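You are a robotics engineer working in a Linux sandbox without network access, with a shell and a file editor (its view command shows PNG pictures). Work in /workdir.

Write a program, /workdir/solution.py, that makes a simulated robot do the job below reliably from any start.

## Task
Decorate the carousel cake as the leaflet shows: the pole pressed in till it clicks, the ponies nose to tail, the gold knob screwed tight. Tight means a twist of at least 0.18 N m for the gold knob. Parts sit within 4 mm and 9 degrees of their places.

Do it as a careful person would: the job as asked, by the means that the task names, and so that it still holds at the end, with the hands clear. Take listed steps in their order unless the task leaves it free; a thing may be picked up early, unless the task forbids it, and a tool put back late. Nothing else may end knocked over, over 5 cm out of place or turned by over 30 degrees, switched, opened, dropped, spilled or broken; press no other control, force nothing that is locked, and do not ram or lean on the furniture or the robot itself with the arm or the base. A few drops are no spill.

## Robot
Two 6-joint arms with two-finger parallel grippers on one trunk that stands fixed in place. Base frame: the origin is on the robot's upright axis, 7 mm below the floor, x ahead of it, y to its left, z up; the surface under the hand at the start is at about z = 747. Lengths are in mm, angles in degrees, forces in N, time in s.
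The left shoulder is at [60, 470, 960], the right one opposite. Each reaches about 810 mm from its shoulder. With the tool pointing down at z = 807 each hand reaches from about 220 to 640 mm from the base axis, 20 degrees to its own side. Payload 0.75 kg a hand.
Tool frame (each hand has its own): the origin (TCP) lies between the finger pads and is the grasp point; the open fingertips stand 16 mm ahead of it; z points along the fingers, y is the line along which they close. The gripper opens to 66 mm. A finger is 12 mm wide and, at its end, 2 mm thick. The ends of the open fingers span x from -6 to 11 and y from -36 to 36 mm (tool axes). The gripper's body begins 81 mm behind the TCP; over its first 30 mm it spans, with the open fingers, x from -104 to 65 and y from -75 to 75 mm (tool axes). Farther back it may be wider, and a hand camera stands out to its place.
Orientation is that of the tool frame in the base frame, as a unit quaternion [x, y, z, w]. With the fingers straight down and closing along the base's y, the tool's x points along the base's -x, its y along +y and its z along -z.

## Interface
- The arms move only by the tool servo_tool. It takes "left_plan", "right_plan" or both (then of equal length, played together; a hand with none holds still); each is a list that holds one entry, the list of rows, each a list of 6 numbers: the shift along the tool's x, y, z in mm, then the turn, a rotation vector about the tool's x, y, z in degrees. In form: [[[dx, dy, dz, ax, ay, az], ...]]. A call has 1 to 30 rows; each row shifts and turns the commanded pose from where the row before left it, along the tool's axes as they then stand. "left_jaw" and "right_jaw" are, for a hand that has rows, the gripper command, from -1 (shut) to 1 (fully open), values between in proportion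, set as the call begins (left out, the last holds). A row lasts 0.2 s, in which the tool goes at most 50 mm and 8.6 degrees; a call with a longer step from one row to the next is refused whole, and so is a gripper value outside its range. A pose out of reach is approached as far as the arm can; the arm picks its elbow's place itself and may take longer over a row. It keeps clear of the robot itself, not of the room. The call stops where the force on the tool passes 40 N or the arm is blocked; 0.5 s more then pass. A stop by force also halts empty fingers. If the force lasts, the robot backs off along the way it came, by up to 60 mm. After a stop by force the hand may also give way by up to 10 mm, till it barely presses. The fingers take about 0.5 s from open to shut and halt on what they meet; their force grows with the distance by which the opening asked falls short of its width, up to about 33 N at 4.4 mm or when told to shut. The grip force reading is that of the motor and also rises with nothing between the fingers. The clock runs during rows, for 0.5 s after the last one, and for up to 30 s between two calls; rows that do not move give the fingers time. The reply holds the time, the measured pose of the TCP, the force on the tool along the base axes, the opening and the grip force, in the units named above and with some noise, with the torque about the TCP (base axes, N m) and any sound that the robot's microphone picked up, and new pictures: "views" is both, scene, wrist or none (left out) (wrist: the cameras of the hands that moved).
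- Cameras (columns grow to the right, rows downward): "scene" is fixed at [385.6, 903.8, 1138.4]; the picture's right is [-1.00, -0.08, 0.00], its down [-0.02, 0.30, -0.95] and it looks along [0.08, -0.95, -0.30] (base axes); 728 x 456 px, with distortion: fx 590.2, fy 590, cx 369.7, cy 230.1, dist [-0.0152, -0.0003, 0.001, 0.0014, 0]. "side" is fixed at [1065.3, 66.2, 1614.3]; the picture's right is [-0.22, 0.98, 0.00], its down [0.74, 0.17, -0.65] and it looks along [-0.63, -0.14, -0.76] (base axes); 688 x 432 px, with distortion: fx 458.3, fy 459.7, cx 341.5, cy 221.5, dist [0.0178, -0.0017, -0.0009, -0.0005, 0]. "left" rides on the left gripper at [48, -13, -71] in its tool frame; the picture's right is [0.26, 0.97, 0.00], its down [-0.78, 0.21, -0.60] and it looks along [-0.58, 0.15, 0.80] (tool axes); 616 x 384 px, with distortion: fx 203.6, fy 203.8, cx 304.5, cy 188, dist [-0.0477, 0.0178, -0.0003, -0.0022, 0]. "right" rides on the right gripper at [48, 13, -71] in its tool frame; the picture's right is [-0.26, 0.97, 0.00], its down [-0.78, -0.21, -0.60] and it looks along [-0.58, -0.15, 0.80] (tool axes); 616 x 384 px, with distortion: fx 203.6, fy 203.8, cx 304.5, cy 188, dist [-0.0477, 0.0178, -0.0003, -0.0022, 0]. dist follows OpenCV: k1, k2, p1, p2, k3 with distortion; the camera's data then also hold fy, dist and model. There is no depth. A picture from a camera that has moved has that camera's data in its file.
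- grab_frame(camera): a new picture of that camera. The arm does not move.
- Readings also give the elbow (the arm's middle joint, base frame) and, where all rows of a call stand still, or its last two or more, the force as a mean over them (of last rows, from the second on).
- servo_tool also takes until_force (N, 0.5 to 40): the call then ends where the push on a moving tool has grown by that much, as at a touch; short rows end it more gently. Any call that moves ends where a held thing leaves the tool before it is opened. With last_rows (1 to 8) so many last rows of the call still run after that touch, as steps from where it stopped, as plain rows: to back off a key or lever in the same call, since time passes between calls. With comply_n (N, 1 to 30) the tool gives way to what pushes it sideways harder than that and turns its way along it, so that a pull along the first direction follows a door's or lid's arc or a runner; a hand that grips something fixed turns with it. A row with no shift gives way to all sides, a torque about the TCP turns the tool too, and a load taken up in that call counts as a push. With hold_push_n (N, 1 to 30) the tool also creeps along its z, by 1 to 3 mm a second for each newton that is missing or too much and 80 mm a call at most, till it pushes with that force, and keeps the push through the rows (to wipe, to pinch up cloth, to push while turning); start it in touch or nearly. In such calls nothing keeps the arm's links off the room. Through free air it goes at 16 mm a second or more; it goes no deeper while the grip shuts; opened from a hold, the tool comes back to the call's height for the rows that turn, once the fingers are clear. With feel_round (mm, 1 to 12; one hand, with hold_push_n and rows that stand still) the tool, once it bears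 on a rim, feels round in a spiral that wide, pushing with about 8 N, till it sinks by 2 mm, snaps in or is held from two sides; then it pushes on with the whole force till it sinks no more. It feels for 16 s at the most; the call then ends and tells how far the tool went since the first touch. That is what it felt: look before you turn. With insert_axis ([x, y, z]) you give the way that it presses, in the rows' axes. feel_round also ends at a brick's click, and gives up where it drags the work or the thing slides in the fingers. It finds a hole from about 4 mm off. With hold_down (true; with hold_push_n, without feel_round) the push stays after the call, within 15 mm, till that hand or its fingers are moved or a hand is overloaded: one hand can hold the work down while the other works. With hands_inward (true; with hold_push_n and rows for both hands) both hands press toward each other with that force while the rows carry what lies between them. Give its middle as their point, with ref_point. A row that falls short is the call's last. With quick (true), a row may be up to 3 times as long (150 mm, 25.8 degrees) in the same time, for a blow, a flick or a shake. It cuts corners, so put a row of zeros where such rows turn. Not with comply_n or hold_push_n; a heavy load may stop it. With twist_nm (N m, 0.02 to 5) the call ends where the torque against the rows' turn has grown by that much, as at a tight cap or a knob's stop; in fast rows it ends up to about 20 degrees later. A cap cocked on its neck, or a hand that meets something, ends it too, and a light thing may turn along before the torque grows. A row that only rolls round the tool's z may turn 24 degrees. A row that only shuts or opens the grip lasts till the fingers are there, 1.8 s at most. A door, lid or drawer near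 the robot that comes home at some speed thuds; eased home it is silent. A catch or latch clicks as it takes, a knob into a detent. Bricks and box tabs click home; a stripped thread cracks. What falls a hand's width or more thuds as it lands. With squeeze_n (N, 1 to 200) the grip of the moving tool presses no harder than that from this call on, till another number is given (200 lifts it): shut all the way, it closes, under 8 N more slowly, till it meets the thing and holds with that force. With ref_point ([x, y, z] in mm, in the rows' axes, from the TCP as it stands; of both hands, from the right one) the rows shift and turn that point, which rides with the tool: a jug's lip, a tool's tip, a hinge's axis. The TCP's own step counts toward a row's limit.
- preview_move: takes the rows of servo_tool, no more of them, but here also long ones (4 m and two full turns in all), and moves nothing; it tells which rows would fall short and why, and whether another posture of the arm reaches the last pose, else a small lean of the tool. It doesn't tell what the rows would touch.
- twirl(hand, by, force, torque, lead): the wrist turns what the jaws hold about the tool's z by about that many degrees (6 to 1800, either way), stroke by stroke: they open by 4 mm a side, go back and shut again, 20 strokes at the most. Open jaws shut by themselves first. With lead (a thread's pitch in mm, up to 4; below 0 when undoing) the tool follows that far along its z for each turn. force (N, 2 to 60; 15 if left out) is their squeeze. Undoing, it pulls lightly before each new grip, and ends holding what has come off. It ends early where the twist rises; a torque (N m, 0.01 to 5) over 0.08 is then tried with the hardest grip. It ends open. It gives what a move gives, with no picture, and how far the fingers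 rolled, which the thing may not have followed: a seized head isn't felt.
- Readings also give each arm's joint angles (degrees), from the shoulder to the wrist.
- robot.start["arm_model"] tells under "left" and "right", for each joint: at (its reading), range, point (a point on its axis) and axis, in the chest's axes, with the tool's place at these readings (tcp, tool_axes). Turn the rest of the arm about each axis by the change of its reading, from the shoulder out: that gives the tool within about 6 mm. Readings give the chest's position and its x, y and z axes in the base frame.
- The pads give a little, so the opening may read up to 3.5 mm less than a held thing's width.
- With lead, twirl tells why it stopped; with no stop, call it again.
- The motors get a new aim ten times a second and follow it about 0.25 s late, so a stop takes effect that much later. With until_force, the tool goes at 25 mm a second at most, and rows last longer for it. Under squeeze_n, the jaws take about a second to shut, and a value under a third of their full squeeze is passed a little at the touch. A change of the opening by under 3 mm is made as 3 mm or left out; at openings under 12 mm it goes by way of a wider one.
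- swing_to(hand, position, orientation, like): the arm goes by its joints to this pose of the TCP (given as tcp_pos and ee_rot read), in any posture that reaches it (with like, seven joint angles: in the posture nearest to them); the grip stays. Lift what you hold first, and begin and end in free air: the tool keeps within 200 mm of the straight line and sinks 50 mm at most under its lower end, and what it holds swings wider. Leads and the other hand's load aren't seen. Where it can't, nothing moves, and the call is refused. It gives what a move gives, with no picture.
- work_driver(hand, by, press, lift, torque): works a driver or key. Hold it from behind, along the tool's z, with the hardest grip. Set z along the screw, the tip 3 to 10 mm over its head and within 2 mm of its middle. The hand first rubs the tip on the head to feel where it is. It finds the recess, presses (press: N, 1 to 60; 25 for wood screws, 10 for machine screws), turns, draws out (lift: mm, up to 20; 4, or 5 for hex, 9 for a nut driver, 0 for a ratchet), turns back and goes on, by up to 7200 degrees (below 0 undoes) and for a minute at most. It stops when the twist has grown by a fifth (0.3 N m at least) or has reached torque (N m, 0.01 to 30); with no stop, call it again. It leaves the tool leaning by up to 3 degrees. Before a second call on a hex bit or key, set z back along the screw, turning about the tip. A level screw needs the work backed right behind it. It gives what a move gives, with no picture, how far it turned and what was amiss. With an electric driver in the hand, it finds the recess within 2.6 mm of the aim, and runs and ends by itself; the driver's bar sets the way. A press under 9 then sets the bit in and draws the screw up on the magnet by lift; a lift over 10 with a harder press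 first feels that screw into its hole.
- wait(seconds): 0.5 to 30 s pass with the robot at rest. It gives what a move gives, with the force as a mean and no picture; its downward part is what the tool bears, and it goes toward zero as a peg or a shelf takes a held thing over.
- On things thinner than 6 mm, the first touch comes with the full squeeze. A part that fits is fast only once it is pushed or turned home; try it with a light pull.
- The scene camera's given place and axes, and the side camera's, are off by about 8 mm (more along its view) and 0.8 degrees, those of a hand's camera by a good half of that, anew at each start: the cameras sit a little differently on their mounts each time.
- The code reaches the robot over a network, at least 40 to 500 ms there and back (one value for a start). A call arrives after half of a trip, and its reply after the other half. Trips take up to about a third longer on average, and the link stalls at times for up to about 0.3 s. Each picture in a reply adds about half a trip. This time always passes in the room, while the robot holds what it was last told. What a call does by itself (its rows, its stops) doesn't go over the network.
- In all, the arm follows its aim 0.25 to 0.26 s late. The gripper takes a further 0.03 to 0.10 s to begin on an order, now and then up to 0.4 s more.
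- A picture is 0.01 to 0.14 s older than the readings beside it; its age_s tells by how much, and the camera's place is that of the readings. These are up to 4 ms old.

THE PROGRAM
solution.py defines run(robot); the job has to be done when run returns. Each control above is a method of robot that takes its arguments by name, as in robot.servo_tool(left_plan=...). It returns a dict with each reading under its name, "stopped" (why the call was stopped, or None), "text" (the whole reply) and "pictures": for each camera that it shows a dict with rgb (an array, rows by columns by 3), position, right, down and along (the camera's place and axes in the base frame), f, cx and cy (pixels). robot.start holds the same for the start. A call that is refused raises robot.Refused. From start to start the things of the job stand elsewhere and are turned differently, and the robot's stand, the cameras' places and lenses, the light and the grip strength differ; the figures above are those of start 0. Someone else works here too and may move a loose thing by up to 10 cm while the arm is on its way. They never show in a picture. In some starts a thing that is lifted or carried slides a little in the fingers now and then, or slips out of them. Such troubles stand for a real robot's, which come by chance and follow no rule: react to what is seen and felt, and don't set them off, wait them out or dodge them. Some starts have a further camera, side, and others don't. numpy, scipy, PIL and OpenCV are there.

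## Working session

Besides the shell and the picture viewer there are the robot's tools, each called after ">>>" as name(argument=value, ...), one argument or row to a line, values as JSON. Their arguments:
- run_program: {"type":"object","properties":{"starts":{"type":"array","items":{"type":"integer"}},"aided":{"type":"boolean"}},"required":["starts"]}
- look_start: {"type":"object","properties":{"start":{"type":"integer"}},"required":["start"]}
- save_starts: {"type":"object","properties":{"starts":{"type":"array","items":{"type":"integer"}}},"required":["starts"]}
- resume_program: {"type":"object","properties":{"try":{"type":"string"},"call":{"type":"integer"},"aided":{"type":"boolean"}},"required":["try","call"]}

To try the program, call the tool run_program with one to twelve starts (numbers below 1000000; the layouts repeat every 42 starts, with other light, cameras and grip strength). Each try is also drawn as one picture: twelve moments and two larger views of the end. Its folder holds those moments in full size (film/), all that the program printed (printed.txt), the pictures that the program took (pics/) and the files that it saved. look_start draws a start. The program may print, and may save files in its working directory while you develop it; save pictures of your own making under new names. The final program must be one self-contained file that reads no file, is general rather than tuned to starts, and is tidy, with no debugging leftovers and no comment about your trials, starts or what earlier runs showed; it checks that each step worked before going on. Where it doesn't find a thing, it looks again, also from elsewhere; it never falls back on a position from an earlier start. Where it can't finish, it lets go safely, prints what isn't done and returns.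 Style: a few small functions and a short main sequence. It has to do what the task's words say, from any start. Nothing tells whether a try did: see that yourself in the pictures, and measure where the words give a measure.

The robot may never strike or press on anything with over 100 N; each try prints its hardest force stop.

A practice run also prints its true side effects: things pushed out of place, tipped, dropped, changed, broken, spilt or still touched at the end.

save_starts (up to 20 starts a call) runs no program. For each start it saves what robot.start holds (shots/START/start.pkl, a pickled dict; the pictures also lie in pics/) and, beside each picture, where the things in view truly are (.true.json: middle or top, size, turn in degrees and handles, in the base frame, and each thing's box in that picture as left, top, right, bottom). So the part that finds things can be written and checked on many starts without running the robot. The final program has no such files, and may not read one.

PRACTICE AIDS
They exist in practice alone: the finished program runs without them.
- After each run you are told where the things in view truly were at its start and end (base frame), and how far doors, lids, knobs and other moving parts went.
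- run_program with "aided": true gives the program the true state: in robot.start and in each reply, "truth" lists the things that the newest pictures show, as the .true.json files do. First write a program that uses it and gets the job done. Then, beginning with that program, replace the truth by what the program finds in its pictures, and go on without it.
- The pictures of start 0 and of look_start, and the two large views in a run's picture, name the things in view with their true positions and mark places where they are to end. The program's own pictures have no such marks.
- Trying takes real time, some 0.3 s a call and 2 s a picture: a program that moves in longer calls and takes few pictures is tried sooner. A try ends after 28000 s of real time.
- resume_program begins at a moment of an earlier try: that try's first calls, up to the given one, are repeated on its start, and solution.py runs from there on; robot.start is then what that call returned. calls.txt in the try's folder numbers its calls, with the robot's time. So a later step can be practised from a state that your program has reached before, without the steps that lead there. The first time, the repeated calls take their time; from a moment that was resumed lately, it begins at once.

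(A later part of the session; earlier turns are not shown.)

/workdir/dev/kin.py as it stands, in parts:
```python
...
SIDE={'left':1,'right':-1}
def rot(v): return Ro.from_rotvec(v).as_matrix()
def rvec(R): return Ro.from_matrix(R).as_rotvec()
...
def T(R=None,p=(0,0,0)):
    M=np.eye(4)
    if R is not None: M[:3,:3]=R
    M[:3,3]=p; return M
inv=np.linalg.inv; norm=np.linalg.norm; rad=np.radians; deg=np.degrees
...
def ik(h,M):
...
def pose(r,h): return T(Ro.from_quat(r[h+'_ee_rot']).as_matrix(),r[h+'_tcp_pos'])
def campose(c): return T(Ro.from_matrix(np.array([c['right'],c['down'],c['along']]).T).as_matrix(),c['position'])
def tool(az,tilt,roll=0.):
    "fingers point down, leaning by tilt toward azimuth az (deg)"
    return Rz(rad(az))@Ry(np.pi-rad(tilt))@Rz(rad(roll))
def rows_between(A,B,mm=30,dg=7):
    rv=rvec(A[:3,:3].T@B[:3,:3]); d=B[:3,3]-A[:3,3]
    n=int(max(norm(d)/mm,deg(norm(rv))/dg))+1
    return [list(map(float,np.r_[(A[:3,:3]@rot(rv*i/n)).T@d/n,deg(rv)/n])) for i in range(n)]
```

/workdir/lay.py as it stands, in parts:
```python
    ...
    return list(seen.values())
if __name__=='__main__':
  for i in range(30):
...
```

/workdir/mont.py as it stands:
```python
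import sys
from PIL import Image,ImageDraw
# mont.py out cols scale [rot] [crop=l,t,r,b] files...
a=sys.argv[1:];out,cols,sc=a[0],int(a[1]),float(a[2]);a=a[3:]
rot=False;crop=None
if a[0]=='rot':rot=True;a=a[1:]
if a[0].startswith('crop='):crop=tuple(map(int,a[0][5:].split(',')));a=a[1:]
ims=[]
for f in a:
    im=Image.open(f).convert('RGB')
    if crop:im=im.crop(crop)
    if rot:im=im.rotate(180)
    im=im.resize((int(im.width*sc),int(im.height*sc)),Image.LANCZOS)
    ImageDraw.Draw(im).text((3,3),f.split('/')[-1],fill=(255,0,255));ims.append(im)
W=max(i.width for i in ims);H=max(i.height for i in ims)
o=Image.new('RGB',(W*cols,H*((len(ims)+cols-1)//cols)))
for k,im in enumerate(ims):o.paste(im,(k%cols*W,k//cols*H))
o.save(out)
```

View /workdir/tmp/a.png

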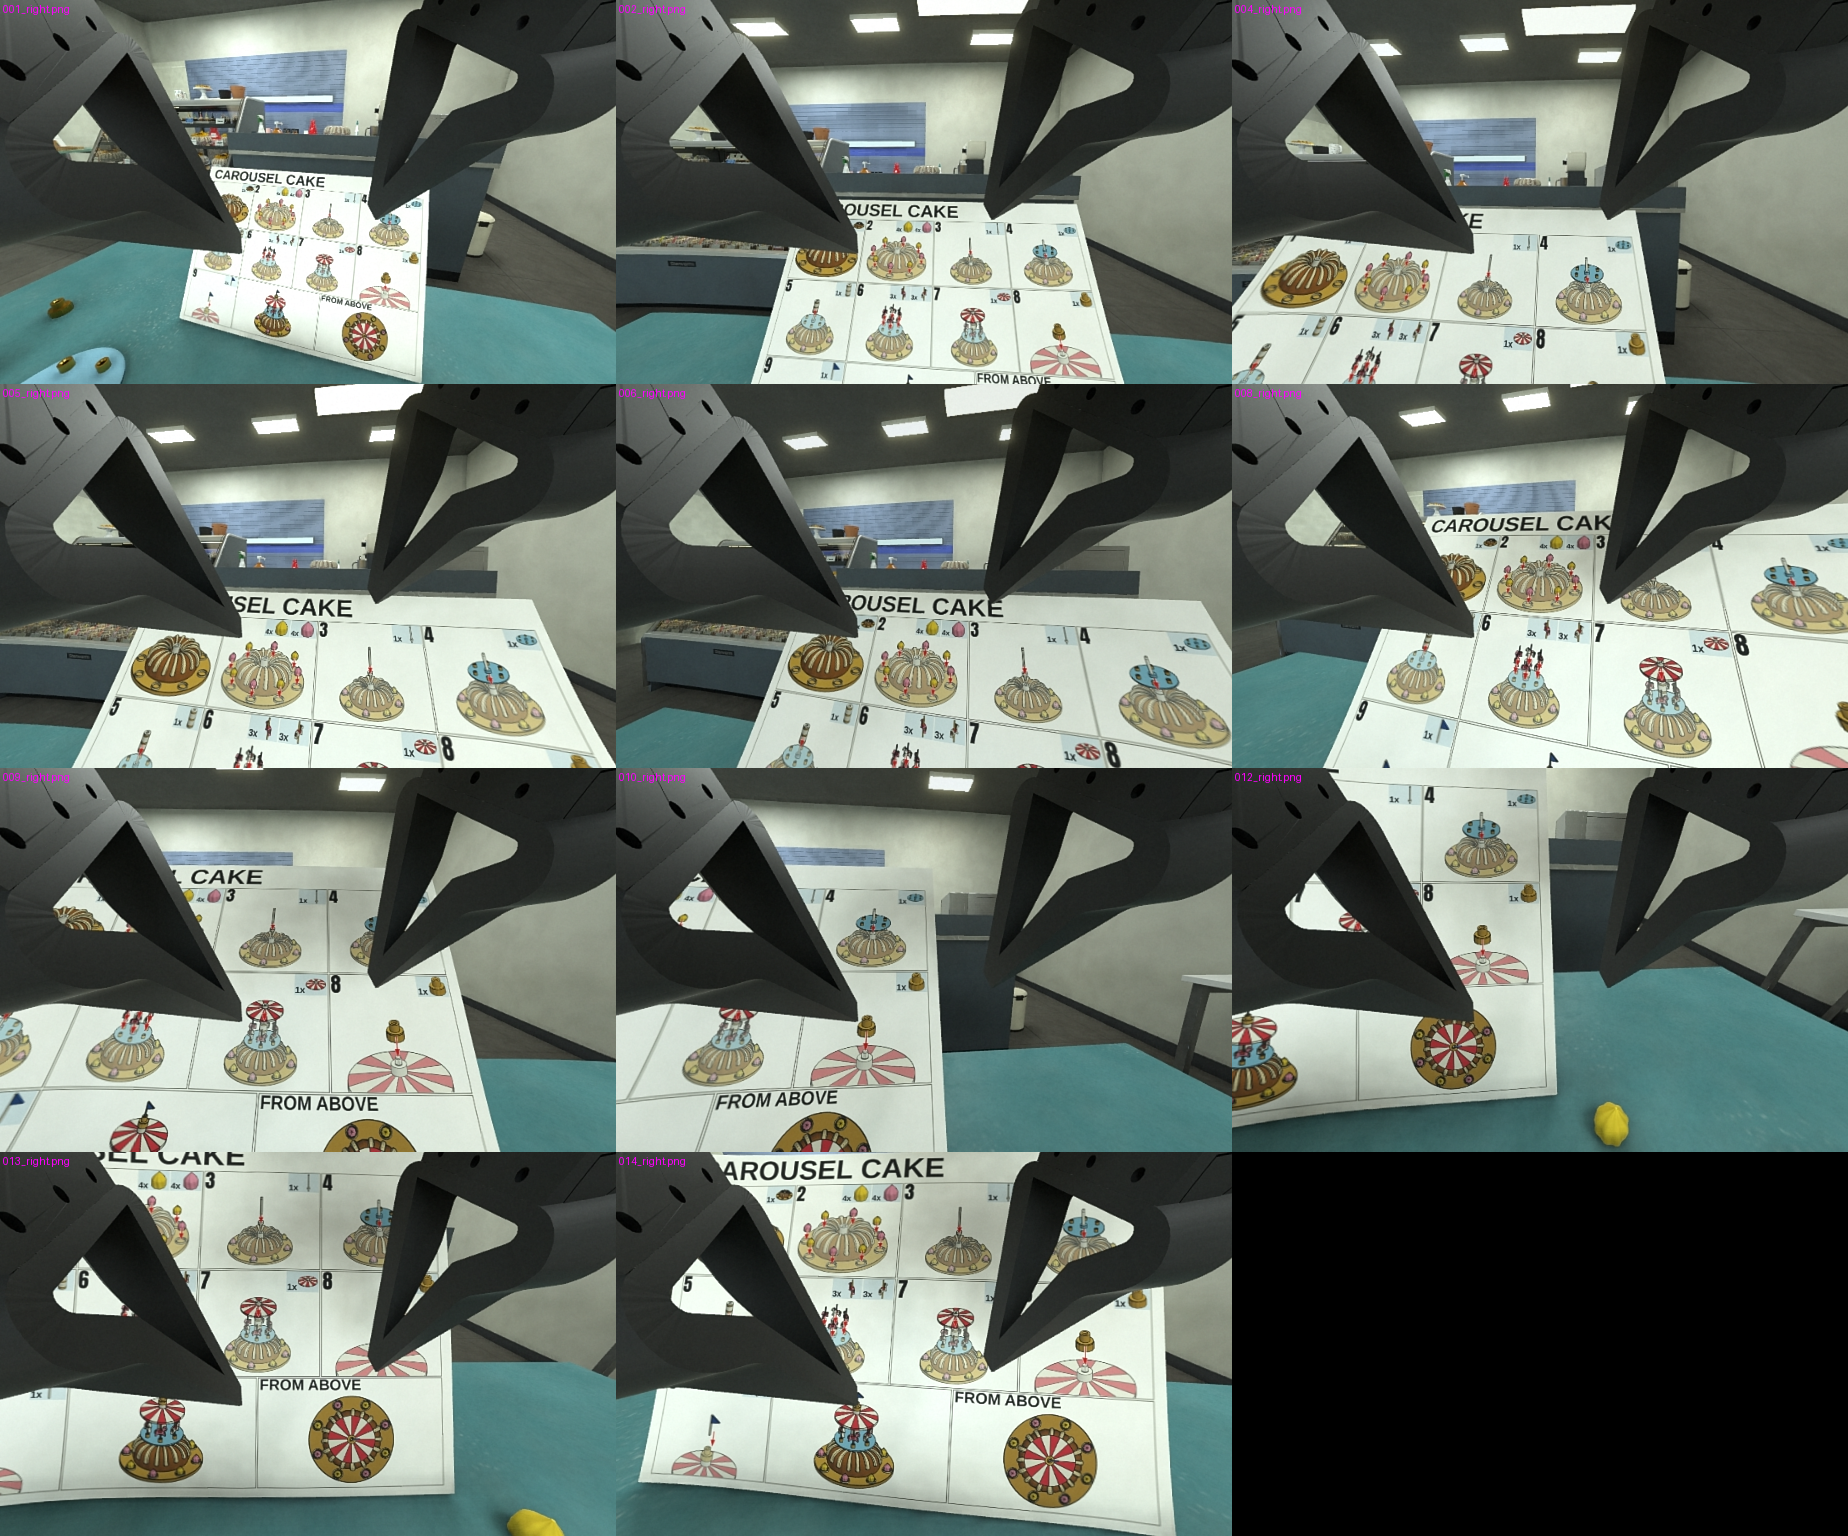

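```bash
cd /workdir; python3 -c "
from PIL import Image
o=Image.new('RGB',(1800,1200))
P='runs/005_start2/pics/'
for k,(f,c) in enumerate([('014',(435,310)),('014',(238,292)),('008',(296,302)),('008',(428,320)),('008',(310,195)),('013',(160,288))]):
    im=Image.open(P+f+'_right.png').rotate(180).crop((c[0]-55,c[1]-55,c[0]+55,c[1]+55)).resize((600,600),Image.BICUBIC)
    o.paste(im,(k%3*600,k//3*600))
o.save('tmp/a.png')"
```

```text
(no output)
```

View /workdir/tmp/a.png

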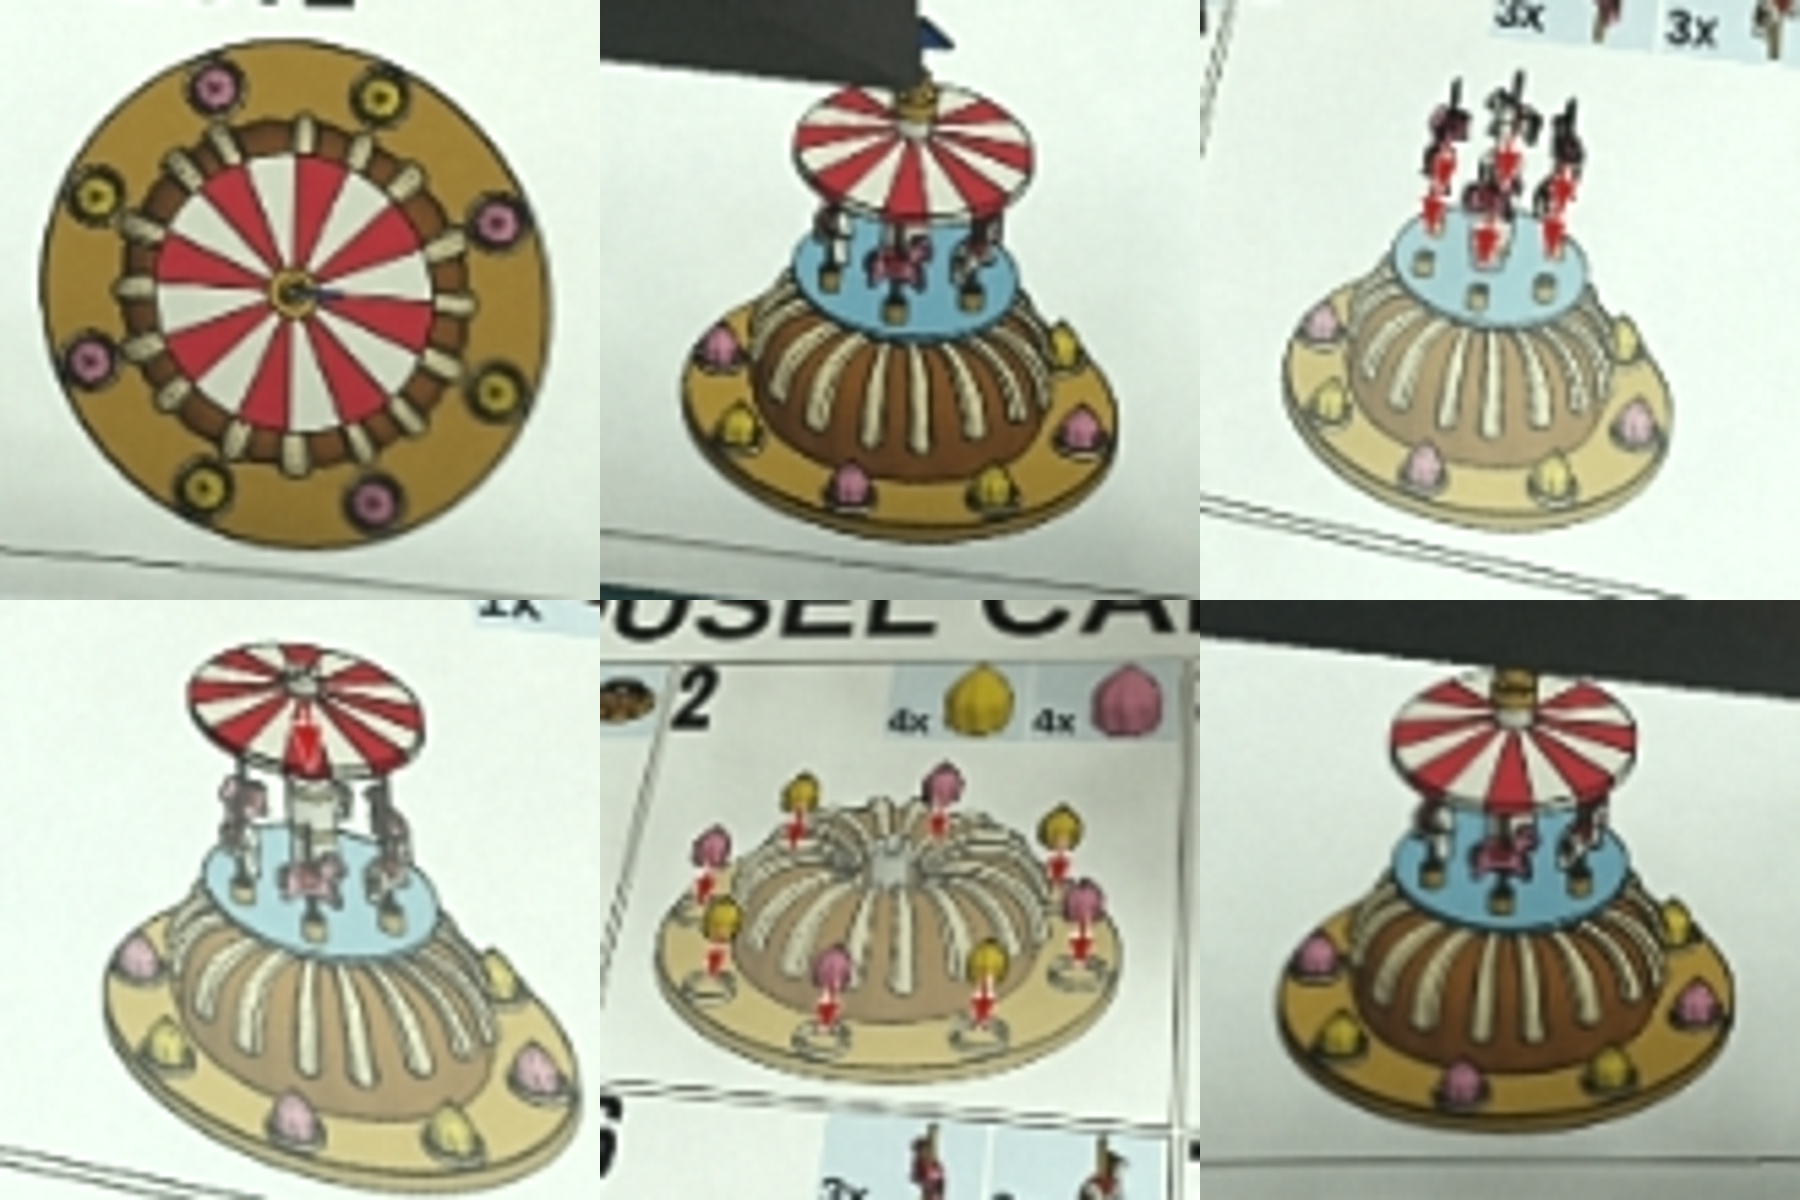

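```bash
cd /workdir; cat >> dev/kin.py <<'EOF'
def Kmat(c): return np.array([[c['f'],0,c['cx']],[0,c.get('fy',c['f']),c['cy']],[0,0,1.]])
def rays(c,px,C=None):
    C=campose(c) if C is None else C
    n=cv2.undistortPointsIter(np.array(px,float).reshape(-1,1,2),Kmat(c),np.array(c['dist'],float),None,None,(3,30,1e-9))[:,0]
    d=np.c_[n,np.ones(len(n))]@C[:3,:3].T
    return d/norm(d,axis=1)[:,None]
def onplane(c,px,z,C=None):
    C=campose(c) if C is None else C
    d=rays(c,px,C); return C[:3,3]+d*((z-C[2,3])/d[:,2])[:,None]
def proj(c,P,C=None):
    C=campose(c) if C is None else C
    Q=(np.asarray(P,float)-C[:3,3])@C[:3,:3]
    x,y=Q[...,0]/Q[...,2],Q[...,1]/Q[...,2]; k1,k2,p1,p2,k3=c['dist']; r2=x*x+y*y; g=1+r2*(k1+r2*(k2+r2*k3))
    return np.stack([c['f']*(x*g+2*p1*x*y+p2*(r2+2*x*x))+c['cx'],c['fy']*(y*g+p1*(r2+2*y*y)+2*p2*x*y)+c['cy']],-1)
def okq(q):
    if q is None: return False
    q=deg(q); return -60<q[1]<66 and 25<q[2]<160 and abs(q[3])<120 and 20<q[4]<120 and abs(q[5])<168
EOF
cat > dev/e2.py <<'EOF'
def run(robot):
    s=robot.start
    cur={h:pose(s,h) for h in SIDE}; home=dict(cur)
    X={h:inv(cur[h])@campose(s['pictures'][h]) for h in SIDE}
    log=[]
    def go(h,M,**kw):
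        rows=rows_between(cur[h],M,40,8)+[[0]*6]*2
        while len(rows)>30: robot.servo_tool(**{h+'_plan':[rows[:25]]}); rows=rows[25:]
        r=robot.servo_tool(**{h+'_plan':[rows]},**kw)
        cur[h]=M; P=pose(r,h)
        if any('reach' in k for k in r) or r['stopped']: print('TROUBLE',r['text']); cur[h]=P
        log.append((h,M,r))
        return r
    def lookpose(h,at,az,el,dist,lift=18):
        at=np.array(at,float)
        d=lambda e:np.array([np.cos(rad(az))*np.cos(rad(e)),np.sin(rad(az))*np.cos(rad(e)),-np.sin(rad(e))])
        a=d(el-lift);rt=np.array([-np.sin(rad(az)),np.cos(rad(az)),0])
        return T(np.array([rt,np.cross(a,rt),a]).T,at-dist*d(el))@inv(X[h])
    def path_ok(h,A,B):
        rv=rvec(A[:3,:3].T@B[:3,:3])
        qs=[ik(h,T(A[:3,:3]@rot(rv*t),A[:3,3]*(1-t)+B[:3,3]*t)) for t in np.linspace(0.1,1,15)]
        return all(okq(q) for q in qs) and np.abs(np.diff(qs,axis=0)).max()<1
    def look(h,*a):
        M=lookpose(h,*a)
        if path_ok(h,cur[h],M): go(h,M,views='wrist'); return True
        return False
    rng=np.random.default_rng(0)
    z=747
    for h in SIDE:
        n=0
        while n<22:
            a=([463+rng.normal()*25,13+rng.normal()*25,z+50],-SIDE[h]*rng.uniform(-10,110),rng.uniform(35,85),rng.uniform(190,330))
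            M=lookpose(h,*a)
            if M[2,3]<z+130 or M[1,3]>200 or M[0,3]>540: continue
            n+=look(h,*a)
        if h=='left':
            for a in [([539,260,z],-10,60,190),([539,250,z],10,40,160),([344,285,z+20],-20,70,170),([344,285,z+20],-50,30,160),([480,381,z+90],20,30,200),([510,381,z+60],0,25,150),([510,381,z+190],0,25,140),([510,381,z+190],0,65,150),([600,381,z+190],0,65,150),([655,350,z+100],0,65,150),([655,350,z+15],-10,65,130),([655,350,z+200],-10,65,150)]: print(look(h,*a))
            go(h,T(tool(-20,10),(380,350,1060)))
        else:
            for a in [([520,-270,z+50],20,60,190),([485,-300,z+50],0,30,140),([485,-300,z+50],-10,20,130),([520,-270,z+50],60,70,160),([664,-274,z+100],0,60,150),([664,-274,z+50],-20,55,140),([500,-274,z+100],0,60,150),([400,-220,z+10],30,60,130),([400,-220,z+10],50,35,140)]: print(look(h,*a))
    pickle.dump((s,log),open('log.pkl','wb'))
EOF
cat dev/kin.py dev/e2.py > solution.py; python3 -c "
from dev.kin import *
s=pickle.load(open('shots/0/start.pkl','rb'));P=s['pictures']
print(onplane(P['scene'],[(146,402),(166,349),(282,250)],750),onplane(P['side'],[(530,391)],757),onplane(P['side'],[(556,305)],785))"
```

```text
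[[ 688.8   341.34  750.  ]
 [ 716.66  218.92  750.  ]
 [ 650.53 -192.82  750.  ]] [[678.71 339.76 757.  ]] [[497.6  390.25 785.  ]]
```

>>> run_program(
  starts=[0],
)

```text
start 0: the program ran to its end; ended at 144 s after 59 calls; force stops 0; side effects: none; picture: runs/006_start0/film.png
truly, at the start (base frame, mm): carousel ring cake middle [463.0, 13.0, 792.0], turned -93.0 degrees; carousel deck middle [539.0, 260.0, 756.0], turned -80.0 degrees; carousel barrel middle [664.0, -274.0, 783.0], turned -166.0 degrees; white sugar pony middle [557.0, -197.0, 792.0], turned -98.0 degrees; pink sugar pony middle [490.0, -266.0, 792.0], turned -98.0 degrees; white sugar pony middle [534.0, -351.0, 792.0], turned -98.0 degrees; pink sugar pony middle [545.0, -274.0, 792.0], turned -98.0 degrees; white sugar pony middle [479.0, -343.0, 792.0], turned -98.0 degrees; pink sugar pony middle [502.0, -189.0, 792.0], turned -98.0 degrees; striped canopy middle [344.0, 285.0, 765.0], turned -89.0 degrees; blue flag middle [564.0, 381.0, 779.0], turned -89.0 degrees; pink meringue middle [281.0, 134.0, 762.0], turned 30.0 degrees; yellow meringue middle [293.0, -310.0, 762.0], turned 137.0 degrees; pink meringue middle [275.0, -403.0, 762.0], turned -35.0 degrees; yellow meringue middle [417.0, -240.0, 762.0], turned -134.0 degrees; pink meringue middle [381.0, -177.0, 762.0], turned -171.0 degrees
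truly, at the end (base frame, mm): carousel ring cake middle [463.0, 13.0, 792.0], turned -93.0 degrees; carousel deck middle [539.0, 260.0, 756.0], turned -80.0 degrees; carousel barrel middle [664.0, -274.0, 783.0], turned -166.0 degrees; white sugar pony middle [557.0, -197.0, 792.0], turned -98.0 degrees; pink sugar pony middle [490.0, -266.0, 792.0], turned -98.0 degrees; white sugar pony middle [534.0, -351.0, 792.0], turned -98.0 degrees; pink sugar pony middle [545.0, -274.0, 792.0], turned -98.0 degrees; white sugar pony middle [479.0, -343.0, 792.0], turned -98.0 degrees; pink sugar pony middle [502.0, -189.0, 792.0], turned -98.0 degrees; striped canopy middle [344.0, 285.0, 765.0], turned -89.0 degrees; blue flag middle [564.0, 381.0, 779.0], turned -89.0 degrees; pink meringue middle [281.0, 134.0, 762.0], turned 30.0 degrees; yellow meringue middle [293.0, -310.0, 762.0], turned 137.0 degrees; pink meringue middle [275.0, -403.0, 762.0], turned -35.0 degrees; yellow meringue middle [417.0, -240.0, 762.0], turned -134.0 degrees; pink meringue middle [381.0, -177.0, 762.0], turned -171.0 degrees
True
True
True
False
True
False
True
True
True
True
True
False
True
False
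True
False
False
True
True
True
False
```

```bash
cd /workdir; ls runs/006_start0/pics | grep png | tr '\n' ' '
```

```text
000_left.png 000_right.png 000_scene.png 000_side.png 001_left.png 002_left.png 004_left.png 005_left.png 006_left.png 008_left.png 009_left.png 010_left.png 012_left.png 013_left.png 014_left.png 016_left.png 017_left.png 018_left.png 020_left.png 021_left.png 023_left.png 024_left.png 026_left.png 027_left.png 028_left.png 030_left.png 031_left.png 032_left.png 034_left.png 035_left.png 037_left.png 038_left.png 039_left.png 041_left.png 042_left.png 045_right.png 046_right.png 048_right.png 049_right.png 050_right.png 052_right.png 053_right.png 055_right.png 056_right.png 058_right.png 059_right.png 061_right.png 062_right.png 063_right.png 065_right.png 066_right.png 067_right.png 069_right.png 070_right.png 071_right.png 072_right.png 074_right.png 075_right.png 077_right.png 078_right.png 079_right.png 081_right.png 
```

```bash
cd /workdir; P=runs/006_start0/pics; python3 mont.py tmp/a.png 3 1 rot $P/00[125]_left.png $P/03[12457]_left.png $P/038_left.png $P/04[2]_left.png $P/04[56]_right.png $P/07[579]_right.png $P/081_right.png 
```

```text
(no output)
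```

View /workdir/tmp/a.png

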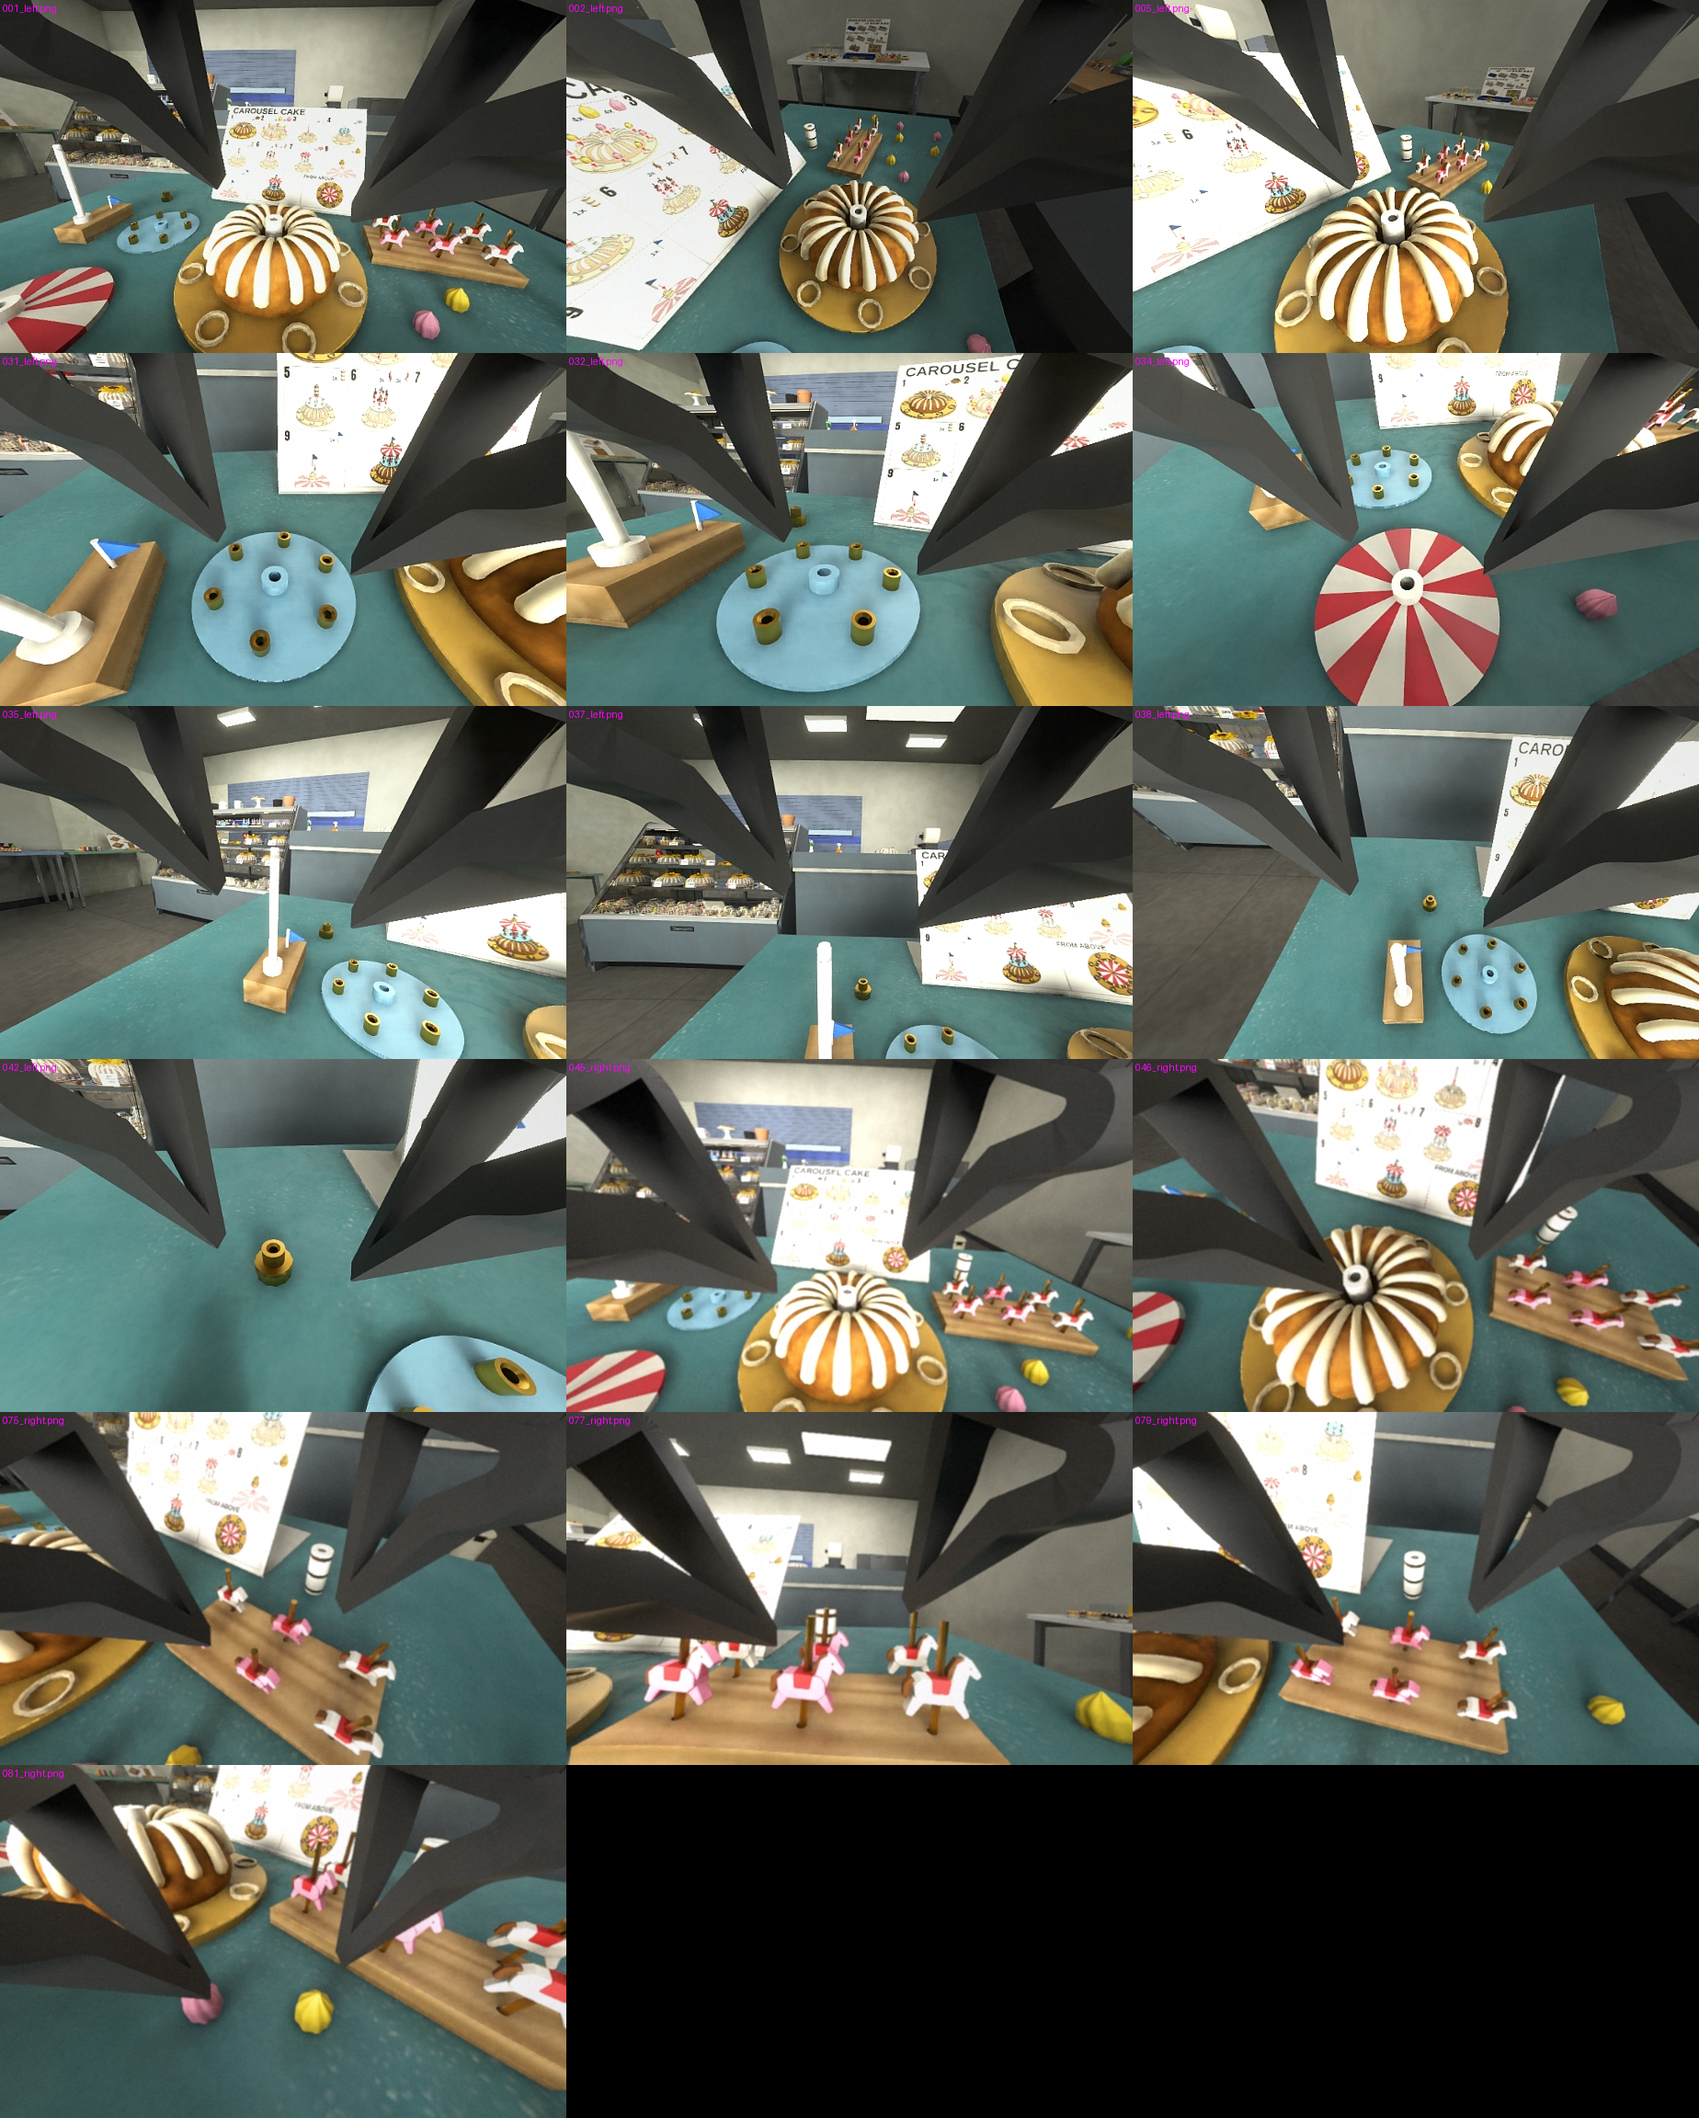

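```bash
cd /workdir; cat > dev/sfm.py <<'EOF'
from dev.kin import *
import scipy.sparse as sp, scipy.sparse.linalg as spl
from scipy.sparse.csgraph import connected_components
def load(run):
    s,log=pickle.load(open(run+'/log.pkl','rb'))
    V=[dict(h=h,cmd=M,r=r,c=r['pictures'][h]) for h,M,r in log if h in r['pictures']]
    return s,V
def masks(V):
    out={}
    for h in SIDE:
        g=np.array([v['c']['rgb'].astype(float) for v in V if v['h']==h])
        if not len(g): continue
        sat=g.max(3)-g.min(3)
        m=(np.percentile(sat,85,axis=0)<10)&(np.percentile(g.max(3),85,axis=0)<125)
        m=cv2.morphologyEx(m.astype(np.uint8),cv2.MORPH_OPEN,np.ones((3,3)))
        out[h]=1-cv2.dilate(m,np.ones((11,11)))
    return out
def tracks(V):
    M=masks(V); sift=cv2.SIFT_create(3000,contrastThreshold=0.012,enable_precise_upscale=True)
    F=[]
    for v in V:
        g=cv2.cvtColor(v['c']['rgb'],cv2.COLOR_RGB2GRAY)
        k,d=sift.detectAndCompute(g,M[v['h']]); d=np.sqrt(d/d.sum(1)[:,None])
        F.append((np.array([p.pt for p in k]),d,np.array([p.size for p in k])))
    off=np.cumsum([0]+[len(f[0]) for f in F]); E=[]
    for i in range(len(V)):
        for j in range(i):
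            S=F[i][1]@F[j][1].T; b=S.argmax(1); s=np.sort(S,1)[:,-2:]
            a=np.where((np.sqrt(2-2*s[:,1]+1e-5)<0.78*np.sqrt(2-2*s[:,0]))&(S.argmax(0)[b]==np.arange(len(b))))[0]
            if len(a)<15: continue
            n1=rays(V[i]['c'],F[i][0][a],np.eye(4)); n2=rays(V[j]['c'],F[j][0][b[a]],np.eye(4))
            _,m=cv2.findEssentialMat(n1[:,:2]/n1[:,2:],n2[:,:2]/n2[:,2:],np.eye(3),cv2.RANSAC,0.999,0.9/203)
            if m is None or m.sum()<15: continue
            a=a[m.ravel()>0]; E+=list(zip(a+off[i],b[a]+off[j]))
    E=np.array(E); n,lab=connected_components(sp.coo_matrix((np.ones(len(E)),E.T),shape=(off[-1],)*2),directed=False)
    img=np.repeat(np.arange(len(V)),np.diff(off)); px=np.concatenate([f[0] for f in F]); sz=np.concatenate([f[2] for f in F])
    cnt=np.bincount(lab); keep=(cnt[lab]>=3)&(sz<12)
    u,t=np.unique(lab[keep],return_inverse=True)
    return img[keep],t,px[keep]
def ba(V,img,t,px,iters=40):
    C0=np.array([campose(v['c']) for v in V]); C=C0.copy(); c=dict(V[0]['c']); n=t.max()+1; m=len(V)
    d=np.einsum('nij,nj->ni',C[img,:3,:3],rays(c,px,np.eye(4)))
    A=np.zeros((n,3,3));b=np.zeros((n,3));Pm=np.eye(3)-d[:,:,None]*d[:,None]
    np.add.at(A,t,Pm+1e-4*np.eye(3));np.add.at(b,t,np.einsum('nij,nj->ni',Pm,C[img,:3,3])+1e-4*(C[img,:3,3]+500*d)); P=np.linalg.solve(A,b[...,None])[...,0]
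    kk=np.zeros(5)
    def res(C,P,kk):
        Q=np.einsum('nji,nj->ni',C[img,:3,:3],P[t]-C[img,:3,3]); Q[:,2]=np.maximum(Q[:,2],0.3*norm(Q,axis=1))
        cc=dict(c,f=c['f']+kk[0],fy=c['fy']+kk[0],cx=c['cx']+kk[1],cy=c['cy']+kk[2],dist=c['dist']+np.r_[kk[3:]*0.01,0,0,0])
        return proj(cc,Q,np.eye(4))-px
    N=len(t)
    for it in range(iters):
        r=res(C,P,kk); e=norm(r,axis=1); sg=max(0.4,20*0.8**it); w=1/np.sqrt(1+(e/sg)**2)/sg
        cols=[];vals=[]
        for k in range(3):
            D=C.copy();D[:,k,3]+=1e-3;J=(res(D,P,kk)-r)/1e-3; cols+=[img*6+k,6*m+5+3*t+k];vals+=[J,-J]
            D=C.copy();D[:,:3,:3]=rot(np.eye(3)[k]*1e-6)@D[:,:3,:3];cols.append(img*6+3+k);vals.append((res(D,P,kk)-r)/1e-6)
        for k in range(5): cols.append(np.full(N,6*m+k));vals.append((res(C,P,kk+np.eye(5)[k]*1e-4)-r)/1e-4)
        J=sp.coo_matrix(((np.array(vals)*w[:,None]).ravel(),(np.tile(np.arange(2*N),len(cols)),np.repeat(np.array(cols).ravel(),2))),shape=(2*N,6*m+5+3*n)).tocsr()
        pw=np.r_[np.tile([1/30.]*3+[1/0.2]*3,m),[1e3 if it<25 else 0.3]*5,np.zeros(3*n)]**2
        pr=np.r_[np.concatenate([np.r_[a[:3,3]-b[:3,3],rvec(a[:3,:3]@b[:3,:3].T)] for a,b in zip(C,C0)]),kk,np.zeros(3*n)]
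        H=(J.T@J+sp.diags(pw+1e-5)).tocsr(); g=J.T@(r*w[:,None]).ravel()+pw*pr; k=6*m+5
        Hp=H[k:,k:].tobsr((3,3)); Hi=sp.bsr_matrix((inv(Hp.data),Hp.indices,Hp.indptr)); B=H[:k,k:]
        dc=-np.linalg.solve((H[:k,:k]-B@Hi@B.T).toarray(),g[:k]-B@(Hi@g[k:])); dp=-(Hi@(g[k:]+B.T@dc)).reshape(-1,3)
        P+=dp*np.minimum(1,150/(norm(dp,axis=1)+1e-9))[:,None]; kk+=dc[6*m:]
        for i in range(m): C[i,:3,3]+=dc[6*i:6*i+3]; C[i,:3,:3]=rot(dc[6*i+3:6*i+6])@C[i,:3,:3]
    print('obs',N,'median',np.median(e),'inl',(e<1).mean(),'kk',kk,'per view',np.bincount(img[e<1],minlength=m))
    return C,P,np.bincount(img[e<1],minlength=m),np.bincount(t[e<0.7],minlength=n)
if __name__=='__main__':
    s,V=load(sys.argv[1]); tr=tracks(V); out=ba(V,*tr); pickle.dump((out,tr),open(sys.argv[1]+'/sfm.pkl','wb'))
EOF
time python3 -m dev.sfm runs/006_start0
```

```text
obs 15612 median 0.3577378330359525 inl 0.6760825006405329 kk [ 0.6  -0.25 -0.38  0.1   0.03] per view [109 199 176 165 162 177 174 202 183 157 118 235 195 156 188  67 227 186 189  66 143 162  53  41  40  46  71  10  31  25   0 131 224 423 423 312 299 231 335 258 323 306
 453 222 165 346 243 356 309 338 227 239 232 100   0   0  27  80]
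real	1m43.444s
user	3m5.076s
sys	0m0.727s
```

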